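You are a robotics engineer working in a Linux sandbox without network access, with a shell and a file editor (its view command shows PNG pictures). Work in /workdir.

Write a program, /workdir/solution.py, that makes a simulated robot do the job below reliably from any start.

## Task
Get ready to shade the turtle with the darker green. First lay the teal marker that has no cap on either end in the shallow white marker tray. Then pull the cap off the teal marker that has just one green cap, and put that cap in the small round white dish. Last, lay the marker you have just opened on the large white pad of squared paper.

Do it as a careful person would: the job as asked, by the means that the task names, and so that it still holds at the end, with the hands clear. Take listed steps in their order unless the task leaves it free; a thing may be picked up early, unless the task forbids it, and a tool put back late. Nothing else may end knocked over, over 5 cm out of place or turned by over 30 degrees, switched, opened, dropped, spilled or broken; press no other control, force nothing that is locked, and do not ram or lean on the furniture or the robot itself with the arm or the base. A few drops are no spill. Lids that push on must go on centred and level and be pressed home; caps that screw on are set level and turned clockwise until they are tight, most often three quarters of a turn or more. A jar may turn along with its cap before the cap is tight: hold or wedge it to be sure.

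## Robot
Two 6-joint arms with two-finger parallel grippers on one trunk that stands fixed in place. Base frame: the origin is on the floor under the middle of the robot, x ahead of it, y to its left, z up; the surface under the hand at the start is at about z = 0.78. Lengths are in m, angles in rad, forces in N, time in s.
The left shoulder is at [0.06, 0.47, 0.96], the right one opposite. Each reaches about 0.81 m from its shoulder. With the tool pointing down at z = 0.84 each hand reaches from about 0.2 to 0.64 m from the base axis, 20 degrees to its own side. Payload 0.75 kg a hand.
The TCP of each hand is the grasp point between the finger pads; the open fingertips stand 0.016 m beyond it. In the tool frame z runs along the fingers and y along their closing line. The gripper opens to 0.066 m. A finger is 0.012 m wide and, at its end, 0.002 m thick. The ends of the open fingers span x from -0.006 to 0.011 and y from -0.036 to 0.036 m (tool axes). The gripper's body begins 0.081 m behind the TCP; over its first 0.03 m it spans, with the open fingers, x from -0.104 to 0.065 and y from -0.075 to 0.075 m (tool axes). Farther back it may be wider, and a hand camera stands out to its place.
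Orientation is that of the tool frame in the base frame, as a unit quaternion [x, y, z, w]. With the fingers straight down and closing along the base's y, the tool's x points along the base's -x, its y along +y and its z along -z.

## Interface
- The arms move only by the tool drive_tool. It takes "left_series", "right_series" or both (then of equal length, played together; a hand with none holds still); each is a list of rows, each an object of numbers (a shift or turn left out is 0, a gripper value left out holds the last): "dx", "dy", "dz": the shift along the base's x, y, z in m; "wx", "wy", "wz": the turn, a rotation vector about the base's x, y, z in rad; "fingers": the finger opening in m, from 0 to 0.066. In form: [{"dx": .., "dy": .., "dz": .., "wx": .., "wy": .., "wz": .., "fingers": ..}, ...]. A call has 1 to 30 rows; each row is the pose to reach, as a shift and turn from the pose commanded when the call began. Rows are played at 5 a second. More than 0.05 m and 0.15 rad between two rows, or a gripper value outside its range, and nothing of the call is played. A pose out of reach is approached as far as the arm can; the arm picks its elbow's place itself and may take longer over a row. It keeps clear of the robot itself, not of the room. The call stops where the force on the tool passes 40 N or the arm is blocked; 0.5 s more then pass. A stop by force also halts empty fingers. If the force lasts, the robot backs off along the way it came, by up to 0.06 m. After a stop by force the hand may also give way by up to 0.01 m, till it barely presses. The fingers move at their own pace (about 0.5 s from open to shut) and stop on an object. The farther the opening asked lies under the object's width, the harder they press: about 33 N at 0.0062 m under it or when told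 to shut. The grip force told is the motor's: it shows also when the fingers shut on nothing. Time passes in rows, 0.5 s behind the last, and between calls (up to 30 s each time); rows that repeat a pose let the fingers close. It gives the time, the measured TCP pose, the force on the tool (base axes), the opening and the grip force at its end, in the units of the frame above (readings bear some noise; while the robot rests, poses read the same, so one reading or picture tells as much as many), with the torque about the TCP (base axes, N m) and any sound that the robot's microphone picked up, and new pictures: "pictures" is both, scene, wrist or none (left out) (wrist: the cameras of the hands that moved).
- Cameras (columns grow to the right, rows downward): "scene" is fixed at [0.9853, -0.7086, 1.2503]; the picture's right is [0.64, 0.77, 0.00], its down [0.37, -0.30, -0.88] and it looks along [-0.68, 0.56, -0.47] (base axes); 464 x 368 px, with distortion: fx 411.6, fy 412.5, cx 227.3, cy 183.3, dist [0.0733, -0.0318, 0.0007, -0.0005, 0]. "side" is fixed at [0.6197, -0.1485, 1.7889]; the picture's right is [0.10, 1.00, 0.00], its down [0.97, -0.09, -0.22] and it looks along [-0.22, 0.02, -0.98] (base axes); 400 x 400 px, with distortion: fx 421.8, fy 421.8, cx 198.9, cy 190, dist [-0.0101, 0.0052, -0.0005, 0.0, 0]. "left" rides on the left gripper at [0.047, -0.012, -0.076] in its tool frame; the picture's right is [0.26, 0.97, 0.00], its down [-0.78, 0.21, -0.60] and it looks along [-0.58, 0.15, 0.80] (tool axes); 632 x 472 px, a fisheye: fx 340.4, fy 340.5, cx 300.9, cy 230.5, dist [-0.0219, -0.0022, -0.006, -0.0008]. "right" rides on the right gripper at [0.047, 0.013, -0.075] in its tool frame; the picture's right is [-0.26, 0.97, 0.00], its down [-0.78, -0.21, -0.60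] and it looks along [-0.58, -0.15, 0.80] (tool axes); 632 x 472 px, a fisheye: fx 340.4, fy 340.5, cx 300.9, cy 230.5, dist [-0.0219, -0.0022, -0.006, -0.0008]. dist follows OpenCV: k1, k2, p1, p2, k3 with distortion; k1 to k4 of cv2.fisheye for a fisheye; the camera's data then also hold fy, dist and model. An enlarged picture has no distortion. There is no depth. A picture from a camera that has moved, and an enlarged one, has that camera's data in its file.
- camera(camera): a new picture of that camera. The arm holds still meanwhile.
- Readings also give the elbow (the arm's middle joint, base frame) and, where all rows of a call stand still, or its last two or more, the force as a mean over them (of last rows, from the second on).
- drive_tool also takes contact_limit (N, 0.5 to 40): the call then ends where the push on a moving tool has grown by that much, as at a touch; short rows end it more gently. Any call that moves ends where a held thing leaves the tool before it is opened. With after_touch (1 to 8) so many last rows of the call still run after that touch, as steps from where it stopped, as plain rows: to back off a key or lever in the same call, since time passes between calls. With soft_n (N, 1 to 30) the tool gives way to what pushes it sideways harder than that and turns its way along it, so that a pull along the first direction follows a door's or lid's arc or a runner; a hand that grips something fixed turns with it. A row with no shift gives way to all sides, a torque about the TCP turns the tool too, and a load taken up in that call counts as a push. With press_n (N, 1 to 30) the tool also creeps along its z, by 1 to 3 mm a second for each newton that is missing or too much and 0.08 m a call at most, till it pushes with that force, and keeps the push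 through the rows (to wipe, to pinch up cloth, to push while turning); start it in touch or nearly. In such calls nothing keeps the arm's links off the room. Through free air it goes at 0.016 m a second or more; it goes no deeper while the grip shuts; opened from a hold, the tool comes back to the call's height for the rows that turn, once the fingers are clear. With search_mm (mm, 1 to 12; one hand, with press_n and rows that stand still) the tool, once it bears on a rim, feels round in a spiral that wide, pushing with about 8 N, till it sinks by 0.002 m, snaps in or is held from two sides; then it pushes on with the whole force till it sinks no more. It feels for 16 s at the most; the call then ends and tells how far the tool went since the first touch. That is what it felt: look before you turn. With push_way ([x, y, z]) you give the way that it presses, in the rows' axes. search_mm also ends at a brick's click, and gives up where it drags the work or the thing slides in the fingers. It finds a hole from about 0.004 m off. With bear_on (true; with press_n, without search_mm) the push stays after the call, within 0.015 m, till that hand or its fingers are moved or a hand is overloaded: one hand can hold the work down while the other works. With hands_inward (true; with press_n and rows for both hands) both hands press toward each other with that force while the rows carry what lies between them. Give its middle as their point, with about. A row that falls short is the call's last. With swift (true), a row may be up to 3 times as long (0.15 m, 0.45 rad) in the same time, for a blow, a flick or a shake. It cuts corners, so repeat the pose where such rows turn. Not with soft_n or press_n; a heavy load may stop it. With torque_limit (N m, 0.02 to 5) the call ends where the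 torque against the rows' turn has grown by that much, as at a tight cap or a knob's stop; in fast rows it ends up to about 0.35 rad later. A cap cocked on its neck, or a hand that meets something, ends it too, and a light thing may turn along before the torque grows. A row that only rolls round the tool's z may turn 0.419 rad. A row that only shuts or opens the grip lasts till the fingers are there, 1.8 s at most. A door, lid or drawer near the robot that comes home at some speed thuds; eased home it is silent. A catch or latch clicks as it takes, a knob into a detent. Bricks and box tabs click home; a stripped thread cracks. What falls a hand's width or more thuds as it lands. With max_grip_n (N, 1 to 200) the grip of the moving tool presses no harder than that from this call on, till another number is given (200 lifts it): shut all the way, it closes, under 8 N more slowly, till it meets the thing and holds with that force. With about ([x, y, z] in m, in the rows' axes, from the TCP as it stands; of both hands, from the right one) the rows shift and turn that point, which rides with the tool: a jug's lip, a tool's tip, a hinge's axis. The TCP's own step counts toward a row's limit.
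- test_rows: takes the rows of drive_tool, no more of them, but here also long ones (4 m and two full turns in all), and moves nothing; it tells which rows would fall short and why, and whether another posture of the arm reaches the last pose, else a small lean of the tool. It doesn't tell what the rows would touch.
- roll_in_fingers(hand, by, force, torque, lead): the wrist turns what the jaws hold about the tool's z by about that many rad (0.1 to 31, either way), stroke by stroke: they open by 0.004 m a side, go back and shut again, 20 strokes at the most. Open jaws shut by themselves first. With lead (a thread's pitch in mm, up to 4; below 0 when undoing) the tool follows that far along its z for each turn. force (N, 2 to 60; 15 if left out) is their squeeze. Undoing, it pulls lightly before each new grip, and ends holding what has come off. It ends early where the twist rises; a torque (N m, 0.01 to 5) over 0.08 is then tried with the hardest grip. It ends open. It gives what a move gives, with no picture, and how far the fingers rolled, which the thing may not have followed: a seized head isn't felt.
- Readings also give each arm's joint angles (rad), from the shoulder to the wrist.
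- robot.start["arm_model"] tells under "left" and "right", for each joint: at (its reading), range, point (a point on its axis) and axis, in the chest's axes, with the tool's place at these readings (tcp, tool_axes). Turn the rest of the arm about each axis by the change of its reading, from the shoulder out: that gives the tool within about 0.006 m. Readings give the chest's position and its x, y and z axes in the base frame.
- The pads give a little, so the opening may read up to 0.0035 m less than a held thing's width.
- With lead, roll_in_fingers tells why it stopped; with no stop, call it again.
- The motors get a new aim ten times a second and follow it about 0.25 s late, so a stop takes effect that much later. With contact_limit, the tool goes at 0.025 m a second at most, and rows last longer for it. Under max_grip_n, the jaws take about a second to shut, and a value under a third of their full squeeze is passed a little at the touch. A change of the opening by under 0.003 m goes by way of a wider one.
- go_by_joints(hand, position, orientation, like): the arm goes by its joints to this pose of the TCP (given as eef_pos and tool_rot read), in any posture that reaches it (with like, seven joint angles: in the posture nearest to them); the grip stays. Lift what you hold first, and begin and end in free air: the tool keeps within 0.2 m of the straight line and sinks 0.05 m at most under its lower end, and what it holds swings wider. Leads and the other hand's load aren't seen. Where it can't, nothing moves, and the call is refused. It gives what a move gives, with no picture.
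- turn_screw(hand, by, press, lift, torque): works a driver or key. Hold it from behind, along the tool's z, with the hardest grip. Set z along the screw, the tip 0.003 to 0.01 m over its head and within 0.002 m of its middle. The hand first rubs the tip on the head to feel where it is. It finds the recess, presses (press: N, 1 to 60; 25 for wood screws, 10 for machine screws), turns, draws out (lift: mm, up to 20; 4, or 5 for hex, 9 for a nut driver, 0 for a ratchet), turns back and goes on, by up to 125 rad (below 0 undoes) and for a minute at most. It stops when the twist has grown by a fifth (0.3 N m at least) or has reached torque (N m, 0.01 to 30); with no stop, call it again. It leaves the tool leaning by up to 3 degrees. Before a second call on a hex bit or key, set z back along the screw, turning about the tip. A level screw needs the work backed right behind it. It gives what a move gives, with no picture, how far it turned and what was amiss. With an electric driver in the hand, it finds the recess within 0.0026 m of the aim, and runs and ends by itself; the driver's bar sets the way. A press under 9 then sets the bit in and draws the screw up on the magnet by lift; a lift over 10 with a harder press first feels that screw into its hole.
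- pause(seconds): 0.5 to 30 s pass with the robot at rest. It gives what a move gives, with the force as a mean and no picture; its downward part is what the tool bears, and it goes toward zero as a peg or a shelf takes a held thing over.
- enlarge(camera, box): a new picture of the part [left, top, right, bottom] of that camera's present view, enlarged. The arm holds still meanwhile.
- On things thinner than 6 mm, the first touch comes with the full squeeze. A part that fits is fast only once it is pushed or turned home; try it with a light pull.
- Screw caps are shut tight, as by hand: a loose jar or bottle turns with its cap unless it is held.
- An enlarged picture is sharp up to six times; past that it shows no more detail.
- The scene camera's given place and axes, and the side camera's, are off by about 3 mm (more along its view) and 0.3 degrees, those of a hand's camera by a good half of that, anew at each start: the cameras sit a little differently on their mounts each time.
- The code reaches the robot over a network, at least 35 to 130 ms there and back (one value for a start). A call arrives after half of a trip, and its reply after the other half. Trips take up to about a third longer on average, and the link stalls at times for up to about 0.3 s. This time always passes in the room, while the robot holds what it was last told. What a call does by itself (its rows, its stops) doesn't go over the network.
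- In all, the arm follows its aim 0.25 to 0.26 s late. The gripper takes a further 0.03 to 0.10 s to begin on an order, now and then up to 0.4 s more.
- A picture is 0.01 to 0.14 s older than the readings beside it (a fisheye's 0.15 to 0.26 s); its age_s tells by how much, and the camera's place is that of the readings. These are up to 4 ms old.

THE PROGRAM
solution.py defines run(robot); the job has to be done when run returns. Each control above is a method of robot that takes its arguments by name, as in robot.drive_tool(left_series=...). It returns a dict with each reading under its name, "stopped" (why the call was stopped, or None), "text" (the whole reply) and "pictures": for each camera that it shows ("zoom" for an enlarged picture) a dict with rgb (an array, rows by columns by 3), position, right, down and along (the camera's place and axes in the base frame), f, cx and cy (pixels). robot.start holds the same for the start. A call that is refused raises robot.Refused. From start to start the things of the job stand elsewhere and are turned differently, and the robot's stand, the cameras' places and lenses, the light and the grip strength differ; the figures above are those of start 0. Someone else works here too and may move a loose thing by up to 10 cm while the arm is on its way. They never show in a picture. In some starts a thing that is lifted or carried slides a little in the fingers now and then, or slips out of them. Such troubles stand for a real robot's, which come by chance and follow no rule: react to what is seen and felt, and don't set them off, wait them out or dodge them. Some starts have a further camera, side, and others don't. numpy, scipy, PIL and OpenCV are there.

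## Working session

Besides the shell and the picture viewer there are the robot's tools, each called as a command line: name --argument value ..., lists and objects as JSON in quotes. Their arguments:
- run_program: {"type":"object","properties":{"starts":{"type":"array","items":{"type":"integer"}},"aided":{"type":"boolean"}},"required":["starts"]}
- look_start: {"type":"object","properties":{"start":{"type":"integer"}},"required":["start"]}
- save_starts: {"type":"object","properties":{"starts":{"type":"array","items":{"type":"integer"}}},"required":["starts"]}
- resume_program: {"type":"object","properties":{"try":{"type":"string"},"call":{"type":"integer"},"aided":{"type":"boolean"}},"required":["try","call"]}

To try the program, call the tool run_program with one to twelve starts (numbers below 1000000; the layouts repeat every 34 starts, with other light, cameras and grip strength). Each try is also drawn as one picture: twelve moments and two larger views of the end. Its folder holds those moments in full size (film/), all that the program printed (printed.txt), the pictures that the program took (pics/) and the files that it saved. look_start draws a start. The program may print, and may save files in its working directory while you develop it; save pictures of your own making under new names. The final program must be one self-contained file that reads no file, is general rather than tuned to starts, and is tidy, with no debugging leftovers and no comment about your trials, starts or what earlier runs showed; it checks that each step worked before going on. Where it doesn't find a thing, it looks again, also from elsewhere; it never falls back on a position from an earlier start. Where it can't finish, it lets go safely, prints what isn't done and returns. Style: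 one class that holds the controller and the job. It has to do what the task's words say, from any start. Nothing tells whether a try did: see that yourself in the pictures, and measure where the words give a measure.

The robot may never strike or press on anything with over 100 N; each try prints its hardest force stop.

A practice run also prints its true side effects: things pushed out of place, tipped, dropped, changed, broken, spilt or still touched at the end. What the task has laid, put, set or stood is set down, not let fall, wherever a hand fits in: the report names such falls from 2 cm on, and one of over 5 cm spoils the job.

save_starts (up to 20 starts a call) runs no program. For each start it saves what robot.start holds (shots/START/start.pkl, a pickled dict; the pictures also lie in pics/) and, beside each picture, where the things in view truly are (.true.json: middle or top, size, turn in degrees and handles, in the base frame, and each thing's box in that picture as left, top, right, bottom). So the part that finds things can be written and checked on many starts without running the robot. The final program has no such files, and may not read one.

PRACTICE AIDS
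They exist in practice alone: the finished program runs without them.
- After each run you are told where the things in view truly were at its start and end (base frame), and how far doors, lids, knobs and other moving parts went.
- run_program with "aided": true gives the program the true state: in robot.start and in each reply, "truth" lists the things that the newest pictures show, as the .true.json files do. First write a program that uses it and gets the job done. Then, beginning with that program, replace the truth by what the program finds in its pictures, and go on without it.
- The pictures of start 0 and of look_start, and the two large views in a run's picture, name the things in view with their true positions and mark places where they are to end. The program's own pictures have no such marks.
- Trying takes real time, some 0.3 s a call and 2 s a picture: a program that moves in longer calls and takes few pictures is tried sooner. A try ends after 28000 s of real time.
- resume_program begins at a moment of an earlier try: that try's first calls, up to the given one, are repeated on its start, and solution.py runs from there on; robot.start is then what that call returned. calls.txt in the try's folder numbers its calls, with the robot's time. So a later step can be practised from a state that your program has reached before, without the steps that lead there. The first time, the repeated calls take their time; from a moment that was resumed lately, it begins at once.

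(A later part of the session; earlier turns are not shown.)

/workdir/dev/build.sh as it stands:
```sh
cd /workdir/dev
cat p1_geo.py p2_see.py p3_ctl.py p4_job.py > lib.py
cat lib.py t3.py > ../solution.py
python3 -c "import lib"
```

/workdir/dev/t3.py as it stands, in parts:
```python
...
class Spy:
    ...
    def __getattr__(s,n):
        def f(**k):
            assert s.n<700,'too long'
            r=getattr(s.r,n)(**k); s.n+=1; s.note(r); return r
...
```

run_program --starts '[114,115,116,117,118,119,120,121,122,123,124,125]' --aided false

```text
start 114: the program ran to its end; ended at 937 s after 519 calls; force stops 0; side effects: none; picture: runs/018_start114/film.png
truly, at the start (base frame, m): light green marker middle [0.32, -0.185, 0.786], turned 0.0 degrees; marker tray top [0.33, -0.42, 0.782], turned 90.0 degrees; dark green marker middle [0.4, -0.065, 0.787], turned 0.0 degrees; dark green brush tip cap middle [0.4, -0.018, 0.787], turned 0.0 degrees; bead dish top [0.319, 0.154, 0.787], turned 136.0 degrees; grid paper pad middle [0.55, -0.161, 0.782], turned -91.0 degrees; bead dish middle [0.319, 0.154, 0.797], turned 136.0 degrees; sky blue fine tip cap middle [0.39, -0.423, 0.791], turned -91.0 degrees; sky blue marker middle [0.313, -0.422, 0.791], turned 89.0 degrees; pink fine tip cap middle [0.392, -0.461, 0.791], turned -90.0 degrees; marker tray middle [0.33, -0.42, 0.786], turned 90.0 degrees; pink marker middle [0.315, -0.461, 0.791], turned 90.0 degrees; yellow fine tip cap middle [0.394, -0.499, 0.791], turned -89.0 degrees; sky blue brush tip cap middle [0.266, -0.421, 0.791], turned 89.0 degrees; turtle card strip middle [0.545, -0.128, 0.784]; yellow marker middle [0.317, -0.5, 0.791], turned 91.0 degrees
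truly, at the end (base frame, m): light green marker middle [0.345, -0.365, 0.79], turned -90.0 degrees; marker tray top [0.33, -0.42, 0.782], turned 90.0 degrees; dark green marker middle [0.403, -0.062, 0.786], turned 1.0 degrees; dark green brush tip cap middle [0.319, 0.153, 0.794], turned 1.0 degrees; bead dish top [0.319, 0.154, 0.787], turned 136.0 degrees; grid paper pad middle [0.55, -0.161, 0.782], turned -91.0 degrees; sky blue fine tip cap middle [0.39, -0.423, 0.791], turned -91.0 degrees; pink fine tip cap middle [0.392, -0.461, 0.791], turned -90.0 degrees; sky blue marker middle [0.313, -0.422, 0.791], turned 89.0 degrees; pink marker middle [0.315, -0.461, 0.791], turned 90.0 degrees; marker tray middle [0.33, -0.42, 0.786], turned 90.0 degrees; yellow fine tip cap middle [0.394, -0.499, 0.791], turned -89.0 degrees; yellow marker middle [0.317, -0.5, 0.791], turned 91.0 degrees; sky blue brush tip cap middle [0.266, -0.421, 0.791], turned 89.0 degrees; bead dish middle [0.319, 0.154, 0.797], turned 136.0 degrees; pink brush tip cap middle [0.268, -0.461, 0.791], turned 90.0 degrees
truly, parts that move: spray button slides from 0 (shut) to 6 (open) mm: -0 at the start, -0 to -0 on the way, -0 at the end; turtle stamp case lid turns from 0 (shut) to 178 (open) degrees: -0 at the start, -0 to -0 on the way, -0 at the end
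Setback: the right hand can't settle on the pad.
Setback: the right hand can't settle on the pad.
Setback: the right hand can't settle on the pad.
Setback: the right hand can't settle on the pad.
Setback: the right hand can't settle on the pad.
Setback: the right hand can't settle on the pad.
Setback: the right hand can't settle on the pad.
Giving up: too many setbacks.
Not done: lay the opened marker on the pad.

start 115: the program ran to its end; ended at 335 s after 168 calls; force stops 0; side effects: none; picture: runs/018_start115/film.png
truly, at the start (base frame, m): light green marker middle [0.32, -0.185, 0.786], turned 0.0 degrees; marker tray top [0.33, -0.42, 0.782], turned 90.0 degrees; dark green marker middle [0.4, -0.065, 0.787], turned 0.0 degrees; dark green brush tip cap middle [0.4, -0.018, 0.787], turned 0.0 degrees; bead dish top [0.296, 0.154, 0.787], turned 108.0 degrees; grid paper pad middle [0.583, -0.33, 0.782], turned 115.0 degrees; sky blue fine tip cap middle [0.39, -0.423, 0.791], turned -91.0 degrees; sky blue marker middle [0.313, -0.422, 0.791], turned 89.0 degrees; marker tray middle [0.33, -0.42, 0.786], turned 90.0 degrees; bead dish middle [0.296, 0.154, 0.797], turned 108.0 degrees; pink fine tip cap middle [0.392, -0.461, 0.791], turned -90.0 degrees; pink marker middle [0.315, -0.461, 0.791], turned 90.0 degrees; sky blue brush tip cap middle [0.266, -0.421, 0.791], turned 89.0 degrees; yellow fine tip cap middle [0.394, -0.499, 0.791], turned -89.0 degrees; pink brush tip cap middle [0.268, -0.461, 0.791], turned 90.0 degrees; yellow marker middle [0.317, -0.5, 0.791], turned 91.0 degrees
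truly, at the end (base frame, m): light green marker middle [0.347, -0.365, 0.79], turned -87.0 degrees; marker tray top [0.33, -0.42, 0.782], turned 90.0 degrees; dark green marker middle [0.61, -0.284, 0.79], turned -19.0 degrees; dark green brush tip cap middle [0.295, 0.155, 0.794], turned -1.0 degrees; bead dish top [0.296, 0.154, 0.787], turned 108.0 degrees; grid paper pad middle [0.583, -0.33, 0.782], turned 115.0 degrees; sky blue fine tip cap middle [0.39, -0.423, 0.791], turned -91.0 degrees; pink fine tip cap middle [0.392, -0.461, 0.791], turned -90.0 degrees; sky blue marker middle [0.313, -0.422, 0.791], turned 89.0 degrees; pink marker middle [0.315, -0.461, 0.791], turned 90.0 degrees; yellow fine tip cap middle [0.394, -0.499, 0.791], turned -89.0 degrees; marker tray middle [0.33, -0.42, 0.786], turned 90.0 degrees; yellow marker middle [0.317, -0.5, 0.791], turned 91.0 degrees; sky blue brush tip cap middle [0.266, -0.421, 0.791], turned 89.0 degrees; pink brush tip cap middle [0.268, -0.461, 0.791], turned 90.0 degrees; bead dish middle [0.296, 0.154, 0.797], turned 108.0 degrees
truly, parts that move: spray button slides from 0 (shut) to 6 (open) mm: -0 at the start, -0 to -0 on the way, -0 at the end; turtle stamp case lid turns from 0 (shut) to 178 (open) degrees: -0 at the start, -0 to -0 on the way, -0 at the end; square punch ram slides from 0 (shut) to 8 (open) mm: -0 at the start, -0 to -0 on the way, -0 at the end; square punch lever turns from 0 (shut) to 20 (open) degrees: -0 at the start, -0 to -0 on the way, -0 at the end
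The job is done.

start 116: the program ran to its end; ended at 327 s after 158 calls; force stops 0; side effects: none; picture: runs/018_start116/film.png
truly, at the start (base frame, m): light green marker middle [0.32, -0.235, 0.786], turned 0.0 degrees; marker tray top [0.33, -0.47, 0.782], turned 90.0 degrees; dark green marker middle [0.4, -0.115, 0.787], turned 0.0 degrees; dark green brush tip cap middle [0.4, -0.068, 0.787], turned 0.0 degrees; bead dish top [0.333, 0.108, 0.787], turned -128.0 degrees; grid paper pad middle [0.563, -0.313, 0.782], turned -160.0 degrees; bead dish middle [0.333, 0.108, 0.797], turned -128.0 degrees; sky blue fine tip cap middle [0.39, -0.473, 0.791], turned -91.0 degrees; sky blue marker middle [0.313, -0.472, 0.791], turned 89.0 degrees; marker tray middle [0.33, -0.47, 0.786], turned 90.0 degrees; pink fine tip cap middle [0.392, -0.511, 0.791], turned -90.0 degrees; pink marker middle [0.315, -0.511, 0.791], turned 90.0 degrees; sky blue brush tip cap middle [0.266, -0.471, 0.791], turned 89.0 degrees; pink brush tip cap middle [0.268, -0.511, 0.791], turned 90.0 degrees; yellow fine tip cap middle [0.394, -0.549, 0.791], turned -89.0 degrees; yellow marker middle [0.317, -0.55, 0.791], turned 91.0 degrees
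truly, at the end (base frame, m): light green marker middle [0.346, -0.417, 0.79], turned -93.0 degrees; marker tray top [0.33, -0.47, 0.782], turned 90.0 degrees; dark green marker middle [0.54, -0.278, 0.79], turned -33.0 degrees; dark green brush tip cap middle [0.332, 0.108, 0.794], turned 0.0 degrees; bead dish top [0.333, 0.108, 0.787], turned -128.0 degrees; grid paper pad middle [0.563, -0.313, 0.782], turned -160.0 degrees; spray button middle [0.53, 0.325, 0.892], slid to -0.0 (shut 0.0, open 0.006); sky blue fine tip cap middle [0.39, -0.473, 0.791], turned -91.0 degrees; sky blue marker middle [0.313, -0.472, 0.791], turned 89.0 degrees; pink fine tip cap middle [0.392, -0.511, 0.791], turned -90.0 degrees; marker tray middle [0.33, -0.47, 0.786], turned 90.0 degrees; pink marker middle [0.315, -0.511, 0.791], turned 90.0 degrees; sky blue brush tip cap middle [0.266, -0.471, 0.791], turned 89.0 degrees; yellow fine tip cap middle [0.394, -0.549, 0.791], turned -89.0 degrees; yellow marker middle [0.317, -0.55, 0.791], turned 91.0 degrees; pink brush tip cap middle [0.268, -0.511, 0.791], turned 90.0 degrees
truly, parts that move: spray button slides from 0 (shut) to 6 (open) mm: -0 at the start, -0 to -0 on the way, -0 at the end; turtle stamp case lid turns from 0 (shut) to 178 (open) degrees: -0 at the start, -0 to -0 on the way, -0 at the end
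The job is done.

start 117: the program ran to its end; ended at 332 s after 162 calls; force stops 0; side effects: none; picture: runs/018_start117/film.png
truly, at the start (base frame, m): light green marker middle [0.32, -0.135, 0.786], turned 0.0 degrees; marker tray top [0.33, -0.37, 0.782], turned 90.0 degrees; dark green marker middle [0.4, -0.015, 0.787], turned 0.0 degrees; dark green brush tip cap middle [0.4, 0.032, 0.787], turned 0.0 degrees; bead dish top [0.395, 0.155, 0.787], turned 14.0 degrees; grid paper pad middle [0.562, -0.273, 0.782], turned -177.0 degrees; sky blue fine tip cap middle [0.39, -0.373, 0.791], turned -91.0 degrees; bead dish middle [0.395, 0.155, 0.797], turned 14.0 degrees; sky blue marker middle [0.313, -0.372, 0.791], turned 89.0 degrees; pink fine tip cap middle [0.392, -0.411, 0.791], turned -90.0 degrees; pink marker middle [0.315, -0.411, 0.791], turned 90.0 degrees; marker tray middle [0.33, -0.37, 0.786], turned 90.0 degrees; yellow fine tip cap middle [0.394, -0.449, 0.791], turned -89.0 degrees; yellow marker middle [0.317, -0.45, 0.791], turned 91.0 degrees; sky blue brush tip cap middle [0.266, -0.371, 0.791], turned 89.0 degrees; pink brush tip cap middle [0.268, -0.411, 0.791], turned 90.0 degrees
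truly, at the end (base frame, m): light green marker middle [0.345, -0.317, 0.79], turned -90.0 degrees; marker tray top [0.33, -0.37, 0.782], turned 90.0 degrees; dark green marker middle [0.55, -0.233, 0.79], turned -49.0 degrees; dark green brush tip cap middle [0.398, 0.153, 0.794], turned -1.0 degrees; bead dish top [0.395, 0.155, 0.787], turned 14.0 degrees; grid paper pad middle [0.562, -0.273, 0.782], turned -177.0 degrees; pink fine tip cap middle [0.392, -0.411, 0.791], turned -90.0 degrees; sky blue fine tip cap middle [0.39, -0.373, 0.791], turned -91.0 degrees; yellow fine tip cap middle [0.394, -0.449, 0.791], turned -89.0 degrees; pink marker middle [0.315, -0.411, 0.791], turned 90.0 degrees; yellow marker middle [0.317, -0.45, 0.791], turned 91.0 degrees; sky blue marker middle [0.313, -0.372, 0.791], turned 89.0 degrees; marker tray middle [0.33, -0.37, 0.786], turned 90.0 degrees; pink brush tip cap middle [0.268, -0.411, 0.791], turned 90.0 degrees; spray button middle [0.53, 0.425, 0.892], slid to -0.0 (shut 0.0, open 0.006); yellow brush tip cap middle [0.27, -0.451, 0.791], turned 91.0 degrees
truly, parts that move: spray button slides from 0 (shut) to 6 (open) mm: -0 at the start, -0 to -0 on the way, -0 at the end; turtle stamp case lid turns from 0 (shut) to 178 (open) degrees: -0 at the start, -0 to -0 on the way, -0 at the end
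The job is done.

start 118: the program ran to its end; ended at 338 s after 160 calls; force stops 0; side effects: none; picture: runs/018_start118/film.png
truly, at the start (base frame, m): light green marker middle [0.32, -0.185, 0.786], turned 0.0 degrees; marker tray top [0.33, -0.42, 0.782], turned 90.0 degrees; dark green marker middle [0.4, -0.065, 0.787], turned 0.0 degrees; dark green brush tip cap middle [0.4, -0.018, 0.787], turned 0.0 degrees; bead dish top [0.253, 0.008, 0.787], turned 72.0 degrees; grid paper pad middle [0.55, -0.198, 0.782], turned 7.0 degrees; bead dish middle [0.253, 0.008, 0.797], turned 72.0 degrees; sky blue fine tip cap middle [0.39, -0.423, 0.791], turned -91.0 degrees; sky blue marker middle [0.313, -0.422, 0.791], turned 89.0 degrees; stamp scrubber middle [0.525, 0.24, 0.786], turned -88.0 degrees; marker tray middle [0.33, -0.42, 0.786], turned 90.0 degrees; turtle card strip middle [0.518, -0.208, 0.784]; light green fine tip cap middle [0.642, 0.003, 0.787], turned 61.0 degrees; sky blue brush tip cap middle [0.266, -0.421, 0.791], turned 89.0 degrees; pink fine tip cap middle [0.392, -0.461, 0.791], turned -90.0 degrees; pink marker middle [0.315, -0.461, 0.791], turned 90.0 degrees
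truly, at the end (base frame, m): light green marker middle [0.342, -0.366, 0.79], turned -90.0 degrees; marker tray top [0.33, -0.42, 0.782], turned 90.0 degrees; dark green marker middle [0.587, -0.214, 0.79], turned -46.0 degrees; dark green brush tip cap middle [0.252, 0.004, 0.794], turned 1.0 degrees; bead dish top [0.253, 0.008, 0.787], turned 72.0 degrees; grid paper pad middle [0.55, -0.198, 0.782], turned 7.0 degrees; sky blue fine tip cap middle [0.39, -0.423, 0.791], turned -91.0 degrees; spray button middle [0.53, 0.375, 0.892], slid to -0.0 (shut 0.0, open 0.006); pink fine tip cap middle [0.392, -0.461, 0.791], turned -90.0 degrees; sky blue marker middle [0.313, -0.422, 0.791], turned 89.0 degrees; pink marker middle [0.315, -0.461, 0.791], turned 90.0 degrees; yellow fine tip cap middle [0.394, -0.499, 0.791], turned -89.0 degrees; marker tray middle [0.33, -0.42, 0.786], turned 90.0 degrees; yellow marker middle [0.317, -0.5, 0.791], turned 91.0 degrees; sky blue brush tip cap middle [0.266, -0.421, 0.791], turned 89.0 degrees; pink brush tip cap middle [0.268, -0.461, 0.791], turned 90.0 degrees
truly, parts that move: spray button slides from 0 (shut) to 6 (open) mm: -0 at the start, -0 to -0 on the way, -0 at the end; turtle stamp case lid turns from 0 (shut) to 178 (open) degrees: -0 at the start, -0 to -0 on the way, -0 at the end
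The job is done.

start 119: the program ran to its end; ended at 339 s after 172 calls; force stops 0; side effects: none; picture: runs/018_start119/film.png
truly, at the start (base frame, m): light green marker middle [0.32, -0.235, 0.786], turned 0.0 degrees; marker tray top [0.33, -0.47, 0.782], turned 90.0 degrees; dark green marker middle [0.4, -0.115, 0.787], turned 0.0 degrees; dark green brush tip cap middle [0.4, -0.068, 0.787], turned 0.0 degrees; bead dish top [0.411, 0.079, 0.787], turned -80.0 degrees; grid paper pad middle [0.564, -0.274, 0.782], turned -4.0 degrees; sky blue marker middle [0.313, -0.472, 0.791], turned 89.0 degrees; sky blue fine tip cap middle [0.39, -0.473, 0.791], turned -91.0 degrees; bead dish middle [0.411, 0.079, 0.797], turned -80.0 degrees; marker tray middle [0.33, -0.47, 0.786], turned 90.0 degrees; pink marker middle [0.315, -0.511, 0.791], turned 90.0 degrees; sky blue brush tip cap middle [0.266, -0.471, 0.791], turned 89.0 degrees; pink fine tip cap middle [0.392, -0.511, 0.791], turned -90.0 degrees; pink brush tip cap middle [0.268, -0.511, 0.791], turned 90.0 degrees; yellow marker middle [0.317, -0.55, 0.791], turned 91.0 degrees; yellow fine tip cap middle [0.394, -0.549, 0.791], turned -89.0 degrees
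truly, at the end (base frame, m): light green marker middle [0.342, -0.419, 0.79], turned -91.0 degrees; marker tray top [0.33, -0.47, 0.782], turned 90.0 degrees; dark green marker middle [0.617, -0.274, 0.79], turned -27.0 degrees; dark green brush tip cap middle [0.41, 0.08, 0.794], turned -1.0 degrees; bead dish top [0.411, 0.079, 0.787], turned -80.0 degrees; grid paper pad middle [0.564, -0.274, 0.782], turned -4.0 degrees; sky blue fine tip cap middle [0.39, -0.473, 0.791], turned -91.0 degrees; sky blue marker middle [0.313, -0.472, 0.791], turned 89.0 degrees; pink fine tip cap middle [0.392, -0.511, 0.791], turned -90.0 degrees; marker tray middle [0.33, -0.47, 0.786], turned 90.0 degrees; pink marker middle [0.315, -0.511, 0.791], turned 90.0 degrees; sky blue brush tip cap middle [0.266, -0.471, 0.791], turned 89.0 degrees; yellow fine tip cap middle [0.394, -0.549, 0.791], turned -89.0 degrees; stamp cleaner spray middle [0.53, 0.325, 0.83], turned -90.0 degrees; yellow marker middle [0.317, -0.55, 0.791], turned 91.0 degrees; pink brush tip cap middle [0.268, -0.511, 0.791], turned 90.0 degrees
truly, parts that move: spray button slides from 0 (shut) to 6 (open) mm: -0 at the start, -0 to -0 on the way, -0 at the end; turtle stamp case lid turns from 0 (shut) to 178 (open) degrees: -0 at the start, -0 to -0 on the way, -0 at the end; square punch ram slides from 0 (shut) to 8 (open) mm: -0 at the start, -0 to -0 on the way, -0 at the end; square punch lever turns from 0 (shut) to 20 (open) degrees: -0 at the start, -0 to -0 on the way, -0 at the end
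The job is done.

start 120: the program ran to its end; ended at 329 s after 163 calls; force stops 0; side effects: none; picture: runs/018_start120/film.png
truly, at the start (base frame, m): light green marker middle [0.37, -0.185, 0.786], turned 0.0 degrees; marker tray top [0.38, -0.42, 0.782], turned 90.0 degrees; dark green marker middle [0.45, -0.065, 0.787], turned 0.0 degrees; dark green brush tip cap middle [0.45, -0.018, 0.787], turned 0.0 degrees; bead dish top [0.31, 0.102, 0.787], turned 80.0 degrees; grid paper pad middle [0.607, -0.163, 0.782], turned 86.0 degrees; bead dish middle [0.31, 0.102, 0.797], turned 80.0 degrees; sky blue brush tip cap middle [0.316, -0.421, 0.791], turned 89.0 degrees; sky blue marker middle [0.363, -0.422, 0.791], turned 89.0 degrees; marker tray middle [0.38, -0.42, 0.786], turned 90.0 degrees; pink brush tip cap middle [0.318, -0.461, 0.791], turned 90.0 degrees; pink marker middle [0.365, -0.461, 0.791], turned 90.0 degrees; sky blue fine tip cap middle [0.44, -0.423, 0.791], turned -91.0 degrees; pink fine tip cap middle [0.442, -0.461, 0.791], turned -90.0 degrees; yellow brush tip cap middle [0.32, -0.501, 0.791], turned 91.0 degrees; yellow marker middle [0.367, -0.5, 0.791], turned 91.0 degrees
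truly, at the end (base frame, m): light green marker middle [0.39, -0.368, 0.79], turned -90.0 degrees; marker tray top [0.38, -0.42, 0.782], turned 90.0 degrees; dark green marker middle [0.616, -0.151, 0.79], turned -36.0 degrees; dark green brush tip cap middle [0.309, 0.101, 0.794], turned 0.0 degrees; bead dish top [0.31, 0.102, 0.787], turned 80.0 degrees; grid paper pad middle [0.607, -0.163, 0.782], turned 86.0 degrees; sky blue marker middle [0.363, -0.422, 0.791], turned 89.0 degrees; pink marker middle [0.365, -0.461, 0.791], turned 90.0 degrees; sky blue fine tip cap middle [0.44, -0.423, 0.791], turned -91.0 degrees; marker tray middle [0.38, -0.42, 0.786], turned 90.0 degrees; sky blue brush tip cap middle [0.316, -0.421, 0.791], turned 89.0 degrees; pink fine tip cap middle [0.442, -0.461, 0.791], turned -90.0 degrees; pink brush tip cap middle [0.318, -0.461, 0.791], turned 90.0 degrees; yellow marker middle [0.367, -0.5, 0.791], turned 91.0 degrees; yellow fine tip cap middle [0.444, -0.499, 0.791], turned -89.0 degrees; yellow brush tip cap middle [0.32, -0.501, 0.791], turned 91.0 degrees
truly, parts that move: spray button slides from 0 (shut) to 6 (open) mm: -0 at the start, -0 to -0 on the way, -0 at the end; turtle stamp case lid turns from 0 (shut) to 178 (open) degrees: -0 at the start, -0 to -0 on the way, -0 at the end
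The job is done.

start 121: the program ran to its end; ended at 313 s after 158 calls; force stops 0; side effects: none; picture: runs/018_start121/film.png
truly, at the start (base frame, m): light green marker middle [0.32, -0.135, 0.786], turned 0.0 degrees; marker tray top [0.33, -0.37, 0.782], turned 90.0 degrees; dark green marker middle [0.4, -0.015, 0.787], turned 0.0 degrees; dark green brush tip cap middle [0.4, 0.032, 0.787], turned 0.0 degrees; bead dish top [0.256, 0.171, 0.787], turned -88.0 degrees; grid paper pad middle [0.553, -0.142, 0.782], turned -101.0 degrees; bead dish middle [0.256, 0.171, 0.797], turned -88.0 degrees; sky blue brush tip cap middle [0.266, -0.371, 0.791], turned 89.0 degrees; sky blue marker middle [0.313, -0.372, 0.791], turned 89.0 degrees; stamp scrubber middle [0.525, 0.29, 0.786], turned -88.0 degrees; marker tray middle [0.33, -0.37, 0.786], turned 90.0 degrees; turtle card strip middle [0.553, -0.109, 0.784]; sky blue fine tip cap middle [0.39, -0.373, 0.791], turned -91.0 degrees; light green fine tip cap middle [0.642, 0.053, 0.787], turned 61.0 degrees; pink marker middle [0.315, -0.411, 0.791], turned 90.0 degrees; pink brush tip cap middle [0.268, -0.411, 0.791], turned 90.0 degrees
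truly, at the end (base frame, m): light green marker middle [0.342, -0.319, 0.79], turned -93.0 degrees; marker tray top [0.33, -0.37, 0.782], turned 90.0 degrees; dark green marker middle [0.5, -0.125, 0.79], turned 6.0 degrees; dark green brush tip cap middle [0.257, 0.167, 0.794], turned 0.0 degrees; bead dish top [0.256, 0.171, 0.787], turned -88.0 degrees; grid paper pad middle [0.553, -0.142, 0.782], turned -101.0 degrees; pink fine tip cap middle [0.392, -0.411, 0.791], turned -90.0 degrees; sky blue fine tip cap middle [0.39, -0.373, 0.791], turned -91.0 degrees; yellow fine tip cap middle [0.394, -0.449, 0.791], turned -89.0 degrees; pink marker middle [0.315, -0.411, 0.791], turned 90.0 degrees; yellow marker middle [0.317, -0.45, 0.791], turned 91.0 degrees; sky blue marker middle [0.313, -0.372, 0.791], turned 89.0 degrees; marker tray middle [0.33, -0.37, 0.786], turned 90.0 degrees; pink brush tip cap middle [0.268, -0.411, 0.791], turned 90.0 degrees; spray button middle [0.53, 0.425, 0.892], slid to -0.0 (shut 0.0, open 0.006); bead dish middle [0.256, 0.171, 0.797], turned -88.0 degrees
truly, parts that move: spray button slides from 0 (shut) to 6 (open) mm: -0 at the start, -0 to -0 on the way, -0 at the end; turtle stamp case lid turns from 0 (shut) to 178 (open) degrees: -0 at the start, -0 to -0 on the way, -0 at the end
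The job is done.

start 122: the program ran to its end; ended at 325 s after 163 calls; force stops 0; side effects: none; picture: runs/018_start122/film.png
truly, at the start (base frame, m): light green marker middle [0.32, -0.185, 0.786], turned 0.0 degrees; marker tray top [0.33, -0.42, 0.782], turned 90.0 degrees; dark green marker middle [0.4, -0.065, 0.787], turned 0.0 degrees; dark green brush tip cap middle [0.4, -0.018, 0.787], turned 0.0 degrees; bead dish top [0.279, 0.171, 0.787], turned 120.0 degrees; grid paper pad middle [0.549, -0.283, 0.782], turned -7.0 degrees; bead dish middle [0.279, 0.171, 0.797], turned 120.0 degrees; sky blue fine tip cap middle [0.39, -0.423, 0.791], turned -91.0 degrees; sky blue marker middle [0.313, -0.422, 0.791], turned 89.0 degrees; pink fine tip cap middle [0.392, -0.461, 0.791], turned -90.0 degrees; pink marker middle [0.315, -0.461, 0.791], turned 90.0 degrees; marker tray middle [0.33, -0.42, 0.786], turned 90.0 degrees; sky blue brush tip cap middle [0.266, -0.421, 0.791], turned 89.0 degrees; yellow fine tip cap middle [0.394, -0.499, 0.791], turned -89.0 degrees; yellow marker middle [0.317, -0.5, 0.791], turned 91.0 degrees; pink brush tip cap middle [0.268, -0.461, 0.791], turned 90.0 degrees
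truly, at the end (base frame, m): light green marker middle [0.34, -0.368, 0.79], turned -91.0 degrees; marker tray top [0.33, -0.42, 0.782], turned 90.0 degrees; dark green marker middle [0.604, -0.284, 0.79], turned -32.0 degrees; dark green brush tip cap middle [0.277, 0.17, 0.794], turned 0.0 degrees; bead dish top [0.279, 0.171, 0.787], turned 120.0 degrees; grid paper pad middle [0.549, -0.283, 0.782], turned -7.0 degrees; sky blue fine tip cap middle [0.39, -0.423, 0.791], turned -91.0 degrees; pink fine tip cap middle [0.392, -0.461, 0.791], turned -90.0 degrees; sky blue marker middle [0.313, -0.422, 0.791], turned 89.0 degrees; pink marker middle [0.315, -0.461, 0.791], turned 90.0 degrees; marker tray middle [0.33, -0.42, 0.786], turned 90.0 degrees; yellow fine tip cap middle [0.394, -0.499, 0.791], turned -89.0 degrees; yellow marker middle [0.317, -0.5, 0.791], turned 91.0 degrees; bead dish middle [0.279, 0.171, 0.797], turned 120.0 degrees; sky blue brush tip cap middle [0.266, -0.421, 0.791], turned 89.0 degrees; pink brush tip cap middle [0.268, -0.461, 0.791], turned 90.0 degrees
truly, parts that move: spray button slides from 0 (shut) to 6 (open) mm: -0 at the start, -0 to -0 on the way, -0 at the end; turtle stamp case lid turns from 0 (shut) to 178 (open) degrees: -0 at the start, -0 to -0 on the way, -0 at the end; square punch ram slides from 0 (shut) to 8 (open) mm: -0 at the start, -0 to -0 on the way, -0 at the end; square punch lever turns from 0 (shut) to 20 (open) degrees: -0 at the start, -0 to -0 on the way, -0 at the end
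The job is done.

start 123: the program ran to its end; ended at 331 s after 158 calls; force stops 0; side effects: none; picture: runs/018_start123/film.png
truly, at the start (base frame, m): light green marker middle [0.32, -0.185, 0.786], turned 0.0 degrees; marker tray top [0.33, -0.42, 0.782], turned 90.0 degrees; dark green marker middle [0.4, -0.065, 0.787], turned 0.0 degrees; dark green brush tip cap middle [0.4, -0.018, 0.787], turned 0.0 degrees; bead dish top [0.398, 0.164, 0.787], turned 25.0 degrees; grid paper pad middle [0.582, -0.219, 0.782], turned 93.0 degrees; sky blue fine tip cap middle [0.39, -0.423, 0.791], turned -91.0 degrees; sky blue marker middle [0.313, -0.422, 0.791], turned 89.0 degrees; marker tray middle [0.33, -0.42, 0.786], turned 90.0 degrees; pink fine tip cap middle [0.392, -0.461, 0.791], turned -90.0 degrees; pink marker middle [0.315, -0.461, 0.791], turned 90.0 degrees; sky blue brush tip cap middle [0.266, -0.421, 0.791], turned 89.0 degrees; turtle card strip middle [0.59, -0.251, 0.784]; yellow fine tip cap middle [0.394, -0.499, 0.791], turned -89.0 degrees; pink brush tip cap middle [0.268, -0.461, 0.791], turned 90.0 degrees; bead dish middle [0.398, 0.164, 0.797], turned 25.0 degrees
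truly, at the end (base frame, m): light green marker middle [0.34, -0.369, 0.79], turned -90.0 degrees; marker tray top [0.33, -0.42, 0.782], turned 90.0 degrees; dark green marker middle [0.619, -0.195, 0.79], turned -30.0 degrees; dark green brush tip cap middle [0.396, 0.162, 0.794], turned 0.0 degrees; bead dish top [0.398, 0.164, 0.787], turned 25.0 degrees; grid paper pad middle [0.582, -0.219, 0.782], turned 93.0 degrees; sky blue fine tip cap middle [0.39, -0.423, 0.791], turned -91.0 degrees; spray button middle [0.53, 0.375, 0.892], slid to -0.0 (shut 0.0, open 0.006); pink fine tip cap middle [0.392, -0.461, 0.791], turned -90.0 degrees; sky blue marker middle [0.313, -0.422, 0.791], turned 89.0 degrees; pink marker middle [0.315, -0.461, 0.791], turned 90.0 degrees; marker tray middle [0.33, -0.42, 0.786], turned 90.0 degrees; yellow fine tip cap middle [0.394, -0.499, 0.791], turned -89.0 degrees; yellow marker middle [0.317, -0.5, 0.791], turned 91.0 degrees; sky blue brush tip cap middle [0.266, -0.421, 0.791], turned 89.0 degrees; pink brush tip cap middle [0.268, -0.461, 0.791], turned 90.0 degrees
truly, parts that move: spray button slides from 0 (shut) to 6 (open) mm: -0 at the start, -0 to -0 on the way, -0 at the end; turtle stamp case lid turns from 0 (shut) to 178 (open) degrees: -0 at the start, -0 to -0 on the way, -0 at the end
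The job is done.

start 124: the program ran to its end; ended at 337 s after 166 calls; force stops 0; side effects: none; picture: runs/018_start124/film.png
truly, at the start (base frame, m): light green marker middle [0.32, -0.185, 0.786], turned 0.0 degrees; marker tray top [0.33, -0.42, 0.782], turned 90.0 degrees; dark green marker middle [0.4, -0.065, 0.787], turned 0.0 degrees; dark green brush tip cap middle [0.4, -0.018, 0.787], turned 0.0 degrees; bead dish top [0.33, 0.114, 0.787], turned 135.0 degrees; grid paper pad middle [0.565, -0.3, 0.782], turned 169.0 degrees; bead dish middle [0.33, 0.114, 0.797], turned 135.0 degrees; sky blue marker middle [0.313, -0.422, 0.791], turned 89.0 degrees; sky blue fine tip cap middle [0.39, -0.423, 0.791], turned -91.0 degrees; pink marker middle [0.315, -0.461, 0.791], turned 90.0 degrees; marker tray middle [0.33, -0.42, 0.786], turned 90.0 degrees; sky blue brush tip cap middle [0.266, -0.421, 0.791], turned 89.0 degrees; pink fine tip cap middle [0.392, -0.461, 0.791], turned -90.0 degrees; pink brush tip cap middle [0.268, -0.461, 0.791], turned 90.0 degrees; yellow marker middle [0.317, -0.5, 0.791], turned 91.0 degrees; yellow fine tip cap middle [0.394, -0.499, 0.791], turned -89.0 degrees
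truly, at the end (base frame, m): light green marker middle [0.345, -0.368, 0.79], turned -90.0 degrees; marker tray top [0.33, -0.42, 0.782], turned 90.0 degrees; dark green marker middle [0.528, -0.269, 0.79], turned -34.0 degrees; dark green brush tip cap middle [0.33, 0.115, 0.794], turned 1.0 degrees; bead dish top [0.33, 0.114, 0.787], turned 134.0 degrees; grid paper pad middle [0.565, -0.3, 0.782], turned 169.0 degrees; sky blue fine tip cap middle [0.39, -0.423, 0.791], turned -91.0 degrees; pink fine tip cap middle [0.392, -0.461, 0.791], turned -90.0 degrees; sky blue marker middle [0.313, -0.422, 0.791], turned 89.0 degrees; pink marker middle [0.315, -0.461, 0.791], turned 90.0 degrees; marker tray middle [0.33, -0.42, 0.786], turned 90.0 degrees; yellow fine tip cap middle [0.394, -0.499, 0.791], turned -89.0 degrees; spray button middle [0.53, 0.375, 0.892], slid to -0.0 (shut 0.0, open 0.006); yellow marker middle [0.317, -0.5, 0.791], turned 91.0 degrees; sky blue brush tip cap middle [0.266, -0.421, 0.791], turned 89.0 degrees; pink brush tip cap middle [0.268, -0.461, 0.791], turned 90.0 degrees
truly, parts that move: spray button slides from 0 (shut) to 6 (open) mm: -0 at the start, -0 to -0 on the way, -0 at the end; turtle stamp case lid turns from 0 (shut) to 178 (open) degrees: -0 at the start, -0 to -0 on the way, -0 at the end
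The job is done.

start 125: the program ran to its end; ended at 330 s after 168 calls; force stops 0; side effects: none; picture: runs/018_start125/film.png
truly, at the start (base frame, m): light green marker middle [0.37, -0.185, 0.786], turned 0.0 degrees; marker tray top [0.38, -0.42, 0.782], turned 90.0 degrees; dark green marker middle [0.45, -0.065, 0.787], turned 0.0 degrees; dark green brush tip cap middle [0.45, -0.018, 0.787], turned 0.0 degrees; bead dish top [0.428, 0.141, 0.787], turned 120.0 degrees; grid paper pad middle [0.625, -0.293, 0.782], turned -88.0 degrees; bead dish middle [0.428, 0.141, 0.797], turned 120.0 degrees; sky blue marker middle [0.363, -0.422, 0.791], turned 89.0 degrees; sky blue fine tip cap middle [0.44, -0.423, 0.791], turned -91.0 degrees; marker tray middle [0.38, -0.42, 0.786], turned 90.0 degrees; sky blue brush tip cap middle [0.316, -0.421, 0.791], turned 89.0 degrees; pink marker middle [0.365, -0.461, 0.791], turned 90.0 degrees; pink fine tip cap middle [0.442, -0.461, 0.791], turned -90.0 degrees; pink brush tip cap middle [0.318, -0.461, 0.791], turned 90.0 degrees; yellow marker middle [0.367, -0.5, 0.791], turned 91.0 degrees; yellow fine tip cap middle [0.444, -0.499, 0.791], turned -89.0 degrees
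truly, at the end (base frame, m): light green marker middle [0.396, -0.369, 0.79], turned -90.0 degrees; marker tray top [0.38, -0.42, 0.782], turned 90.0 degrees; dark green marker middle [0.576, -0.275, 0.79], turned 0.0 degrees; dark green brush tip cap middle [0.428, 0.141, 0.794], turned 2.0 degrees; bead dish top [0.428, 0.141, 0.787], turned 120.0 degrees; grid paper pad middle [0.625, -0.293, 0.782], turned -88.0 degrees; sky blue marker middle [0.363, -0.422, 0.791], turned 89.0 degrees; pink marker middle [0.365, -0.461, 0.791], turned 90.0 degrees; sky blue fine tip cap middle [0.44, -0.423, 0.791], turned -91.0 degrees; sky blue brush tip cap middle [0.316, -0.421, 0.791], turned 89.0 degrees; marker tray middle [0.38, -0.42, 0.786], turned 90.0 degrees; pink brush tip cap middle [0.318, -0.461, 0.791], turned 90.0 degrees; pink fine tip cap middle [0.442, -0.461, 0.791], turned -90.0 degrees; yellow marker middle [0.367, -0.5, 0.791], turned 91.0 degrees; yellow brush tip cap middle [0.32, -0.501, 0.791], turned 91.0 degrees; yellow fine tip cap middle [0.444, -0.499, 0.791], turned -89.0 degrees
truly, parts that move: spray button slides from 0 (shut) to 6 (open) mm: -0 at the start, -0 to -0 on the way, -0 at the end; turtle stamp case lid turns from 0 (shut) to 178 (open) degrees: -0 at the start, -0 to -0 on the way, -0 at the end
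The job is done.
```

View /workdir/runs/018_start114/film.png

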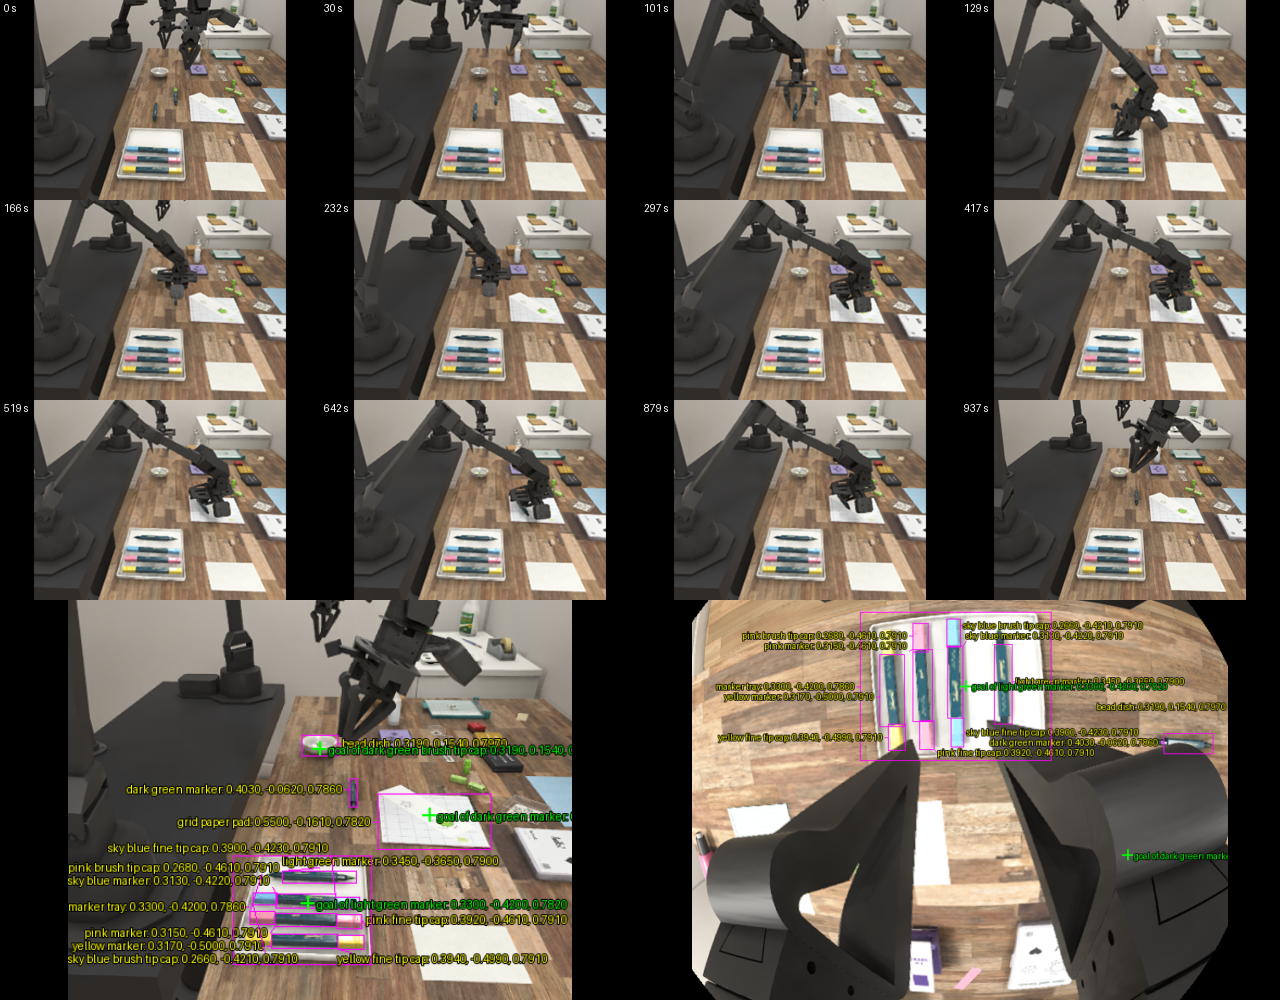

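```bash
cd /workdir; awk '{c=substr($4,1,1); if($4=="drive_tool")c="d"; if($4=="pause")c=""; if($4=="camera")c="C"; if($4=="enlarge")c="E"; printf "%s", c} END{print ""}' runs/018_start114/calls.txt; ls runs/018_start114/pics/*.png | sed 's/.*\///' | tr '\n' ' '; cat runs/018_start114/pics/$(ls runs/018_start114/pics | grep right.json | tail -1)
```

```text
dEEECCdCCdCCdCCddCdddCddCddCddCdCEddCEddddCCEddCdddCddCddCddCdddCCdCCdCCddCCdCddCddddCCdCEddCEddCEdCEddCEddCEdCEddCEddCEdCEddCEddCEdCEddCEddCEdCEddCEddCEdCEddCEddCEdCEddCEddCEdCEddCEddCEdCEddCEddCEdCEddCEddCEdCEddCEddCEdCEddCEddCEdCEddCEddCEdCEddCEddCEdCEddCEddCEdCEddCEddCEdCEddCEddCEdCEddCEddCEdCEddCEddCEdCEddCEddCEdCEdCEdCEddCEddCEdCEddCEddCEdCEdCEdCEddCEddCEdCEdCEdCEddCEddCEdCEddCEddCEdCEdddddd
000_left.png 000_right.png 000_scene.png 000_side.png 002_zoom.png 003_zoom.png 004_zoom.png 007_left.png 009_right.png 013_left.png 015_right.png 019_left.png 021_right.png 026_left.png 028_right.png 034_right.png 040_right.png 045_right.png 050_right.png 055_right.png 059_right.png 060_zoom.png 065_right.png 066_zoom.png 074_right.png 076_right.png 077_zoom.png 082_right.png 088_right.png 093_right.png 098_right.png 102_right.png 108_left.png 111_right.png 114_left.png 116_right.png 120_left.png 122_right.png 126_left.png 129_right.png 132_left.png 136_left.png 143_left.png 145_left.png 149_right.png 150_zoom.png 154_right.png 155_zoom.png 160_right.png 161_zoom.png 164_right.png 165_zoom.png 170_right.png 171_zoom.png 175_right.png 176_zoom.png 180_right.png 181_zoom.png 185_right.png 186_zoom.png 191_right.png 192_zoom.png 195_right.png 196_zoom.png 200_right.png 201_zoom.png 206_right.png 207_zoom.png 210_right.png 211_zoom.png 216_right.png 217_zoom.png 221_right.png 222_zoom.png 226_right.png 227_zoom.png 231_right.png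 232_zoom.png 236_right.png 237_zoom.png 241_right.png 242_zoom.png 246_right.png 247_zoom.png 251_right.png 252_zoom.png 256_right.png 257_zoom.png 261_right.png 262_zoom.png 266_right.png 267_zoom.png 271_right.png 272_zoom.png 276_right.png 277_zoom.png 281_right.png 282_zoom.png 286_right.png 287_zoom.png 291_right.png 292_zoom.png 296_right.png 297_zoom.png 301_right.png 302_zoom.png 306_right.png 307_zoom.png 311_right.png 312_zoom.png 315_right.png 316_zoom.png 321_right.png 322_zoom.png 326_right.png 327_zoom.png 330_right.png 331_zoom.png 335_right.png 336_zoom.png 341_right.png 342_zoom.png 345_right.png 346_zoom.png 350_right.png 351_zoom.png 356_right.png 357_zoom.png 360_right.png 361_zoom.png 365_right.png 366_zoom.png 370_right.png 371_zoom.png 375_right.png 376_zoom.png 380_right.png 381_zoom.png 385_right.png 386_zoom.png 389_right.png 390_zoom.png 395_right.png 396_zoom.png 400_right.png 401_zoom.png 404_right.png 405_zoom.png 409_right.png 410_zoom.png 414_right.png 415_zoom.png 419_right.png 420_zoom.png 424_right.png 425_zoom.png 429_right.png 430_zoom.png 433_right.png 434_zoom.png 439_right.png 440_zoom.png 444_right.png 445_zoom.png 448_right.png 449_zoom.png 453_right.png 454_zoom.png 458_right.png 459_zoom.png 463_right.png 464_zoom.png 467_right.png 468_zoom.png 471_right.png 472_zoom.png 476_right.png 477_zoom.png 481_right.png 482_zoom.png 485_right.png 486_zoom.png 491_right.png 492_zoom.png 496_right.png 497_zoom.png 500_right.png 501_zoom.png 504_right.png 505_zoom.png 508_right.png 509_zoom.png 514_right.png 515_zoom.png 519_right.png 520_zoom.png 523_right.png 524_zoom.png 527_right.png 528_zoom.png 531_right.png 532_zoom.png 536_right.png 537_zoom.png 542_right.png 543_zoom.png 546_right.png 547_zoom.png 551_right.png 552_zoom.png 556_right.png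 557_zoom.png 560_right.png 561_zoom.png {"position": [0.5089, -0.1778, 0.9271], "right": [0.9826, 0.1523, -0.1062], "down": [0.1671, -0.9745, 0.1495], "along": [-0.0807, -0.1646, -0.983], "f": 340.4, "cx": 300.9, "cy": 230.5, "fy": 340.5, "dist": [-0.0219, -0.0022, -0.006, -0.0008], "model": "fisheye", "age_s": 0.191}
```

```bash
cd /workdir/dev; cp lib.py lib_v4.py; sh build.sh; sed -i 's/assert s.n<700/assert s.n<230/' ../solution.py; cd ../runs/018_start114/pics; python3 - <<'E'
import cv2,numpy as np
r=[]
for a,b in (('149_right','150_zoom'),('154_right','155_zoom'),('160_right','161_zoom')):
    A=cv2.imread(a+'.png');B=cv2.imread(b+'.png');B=cv2.resize(B,(int(B.shape[1]*A.shape[0]/B.shape[0]),A.shape[0]))
    r.append(np.hstack([A,B]))
w=min(x.shape[1] for x in r)
cv2.imwrite('/tmp/a.png',np.vstack([x[:,:w] for x in r]))
E
```

```text
(no output)
```

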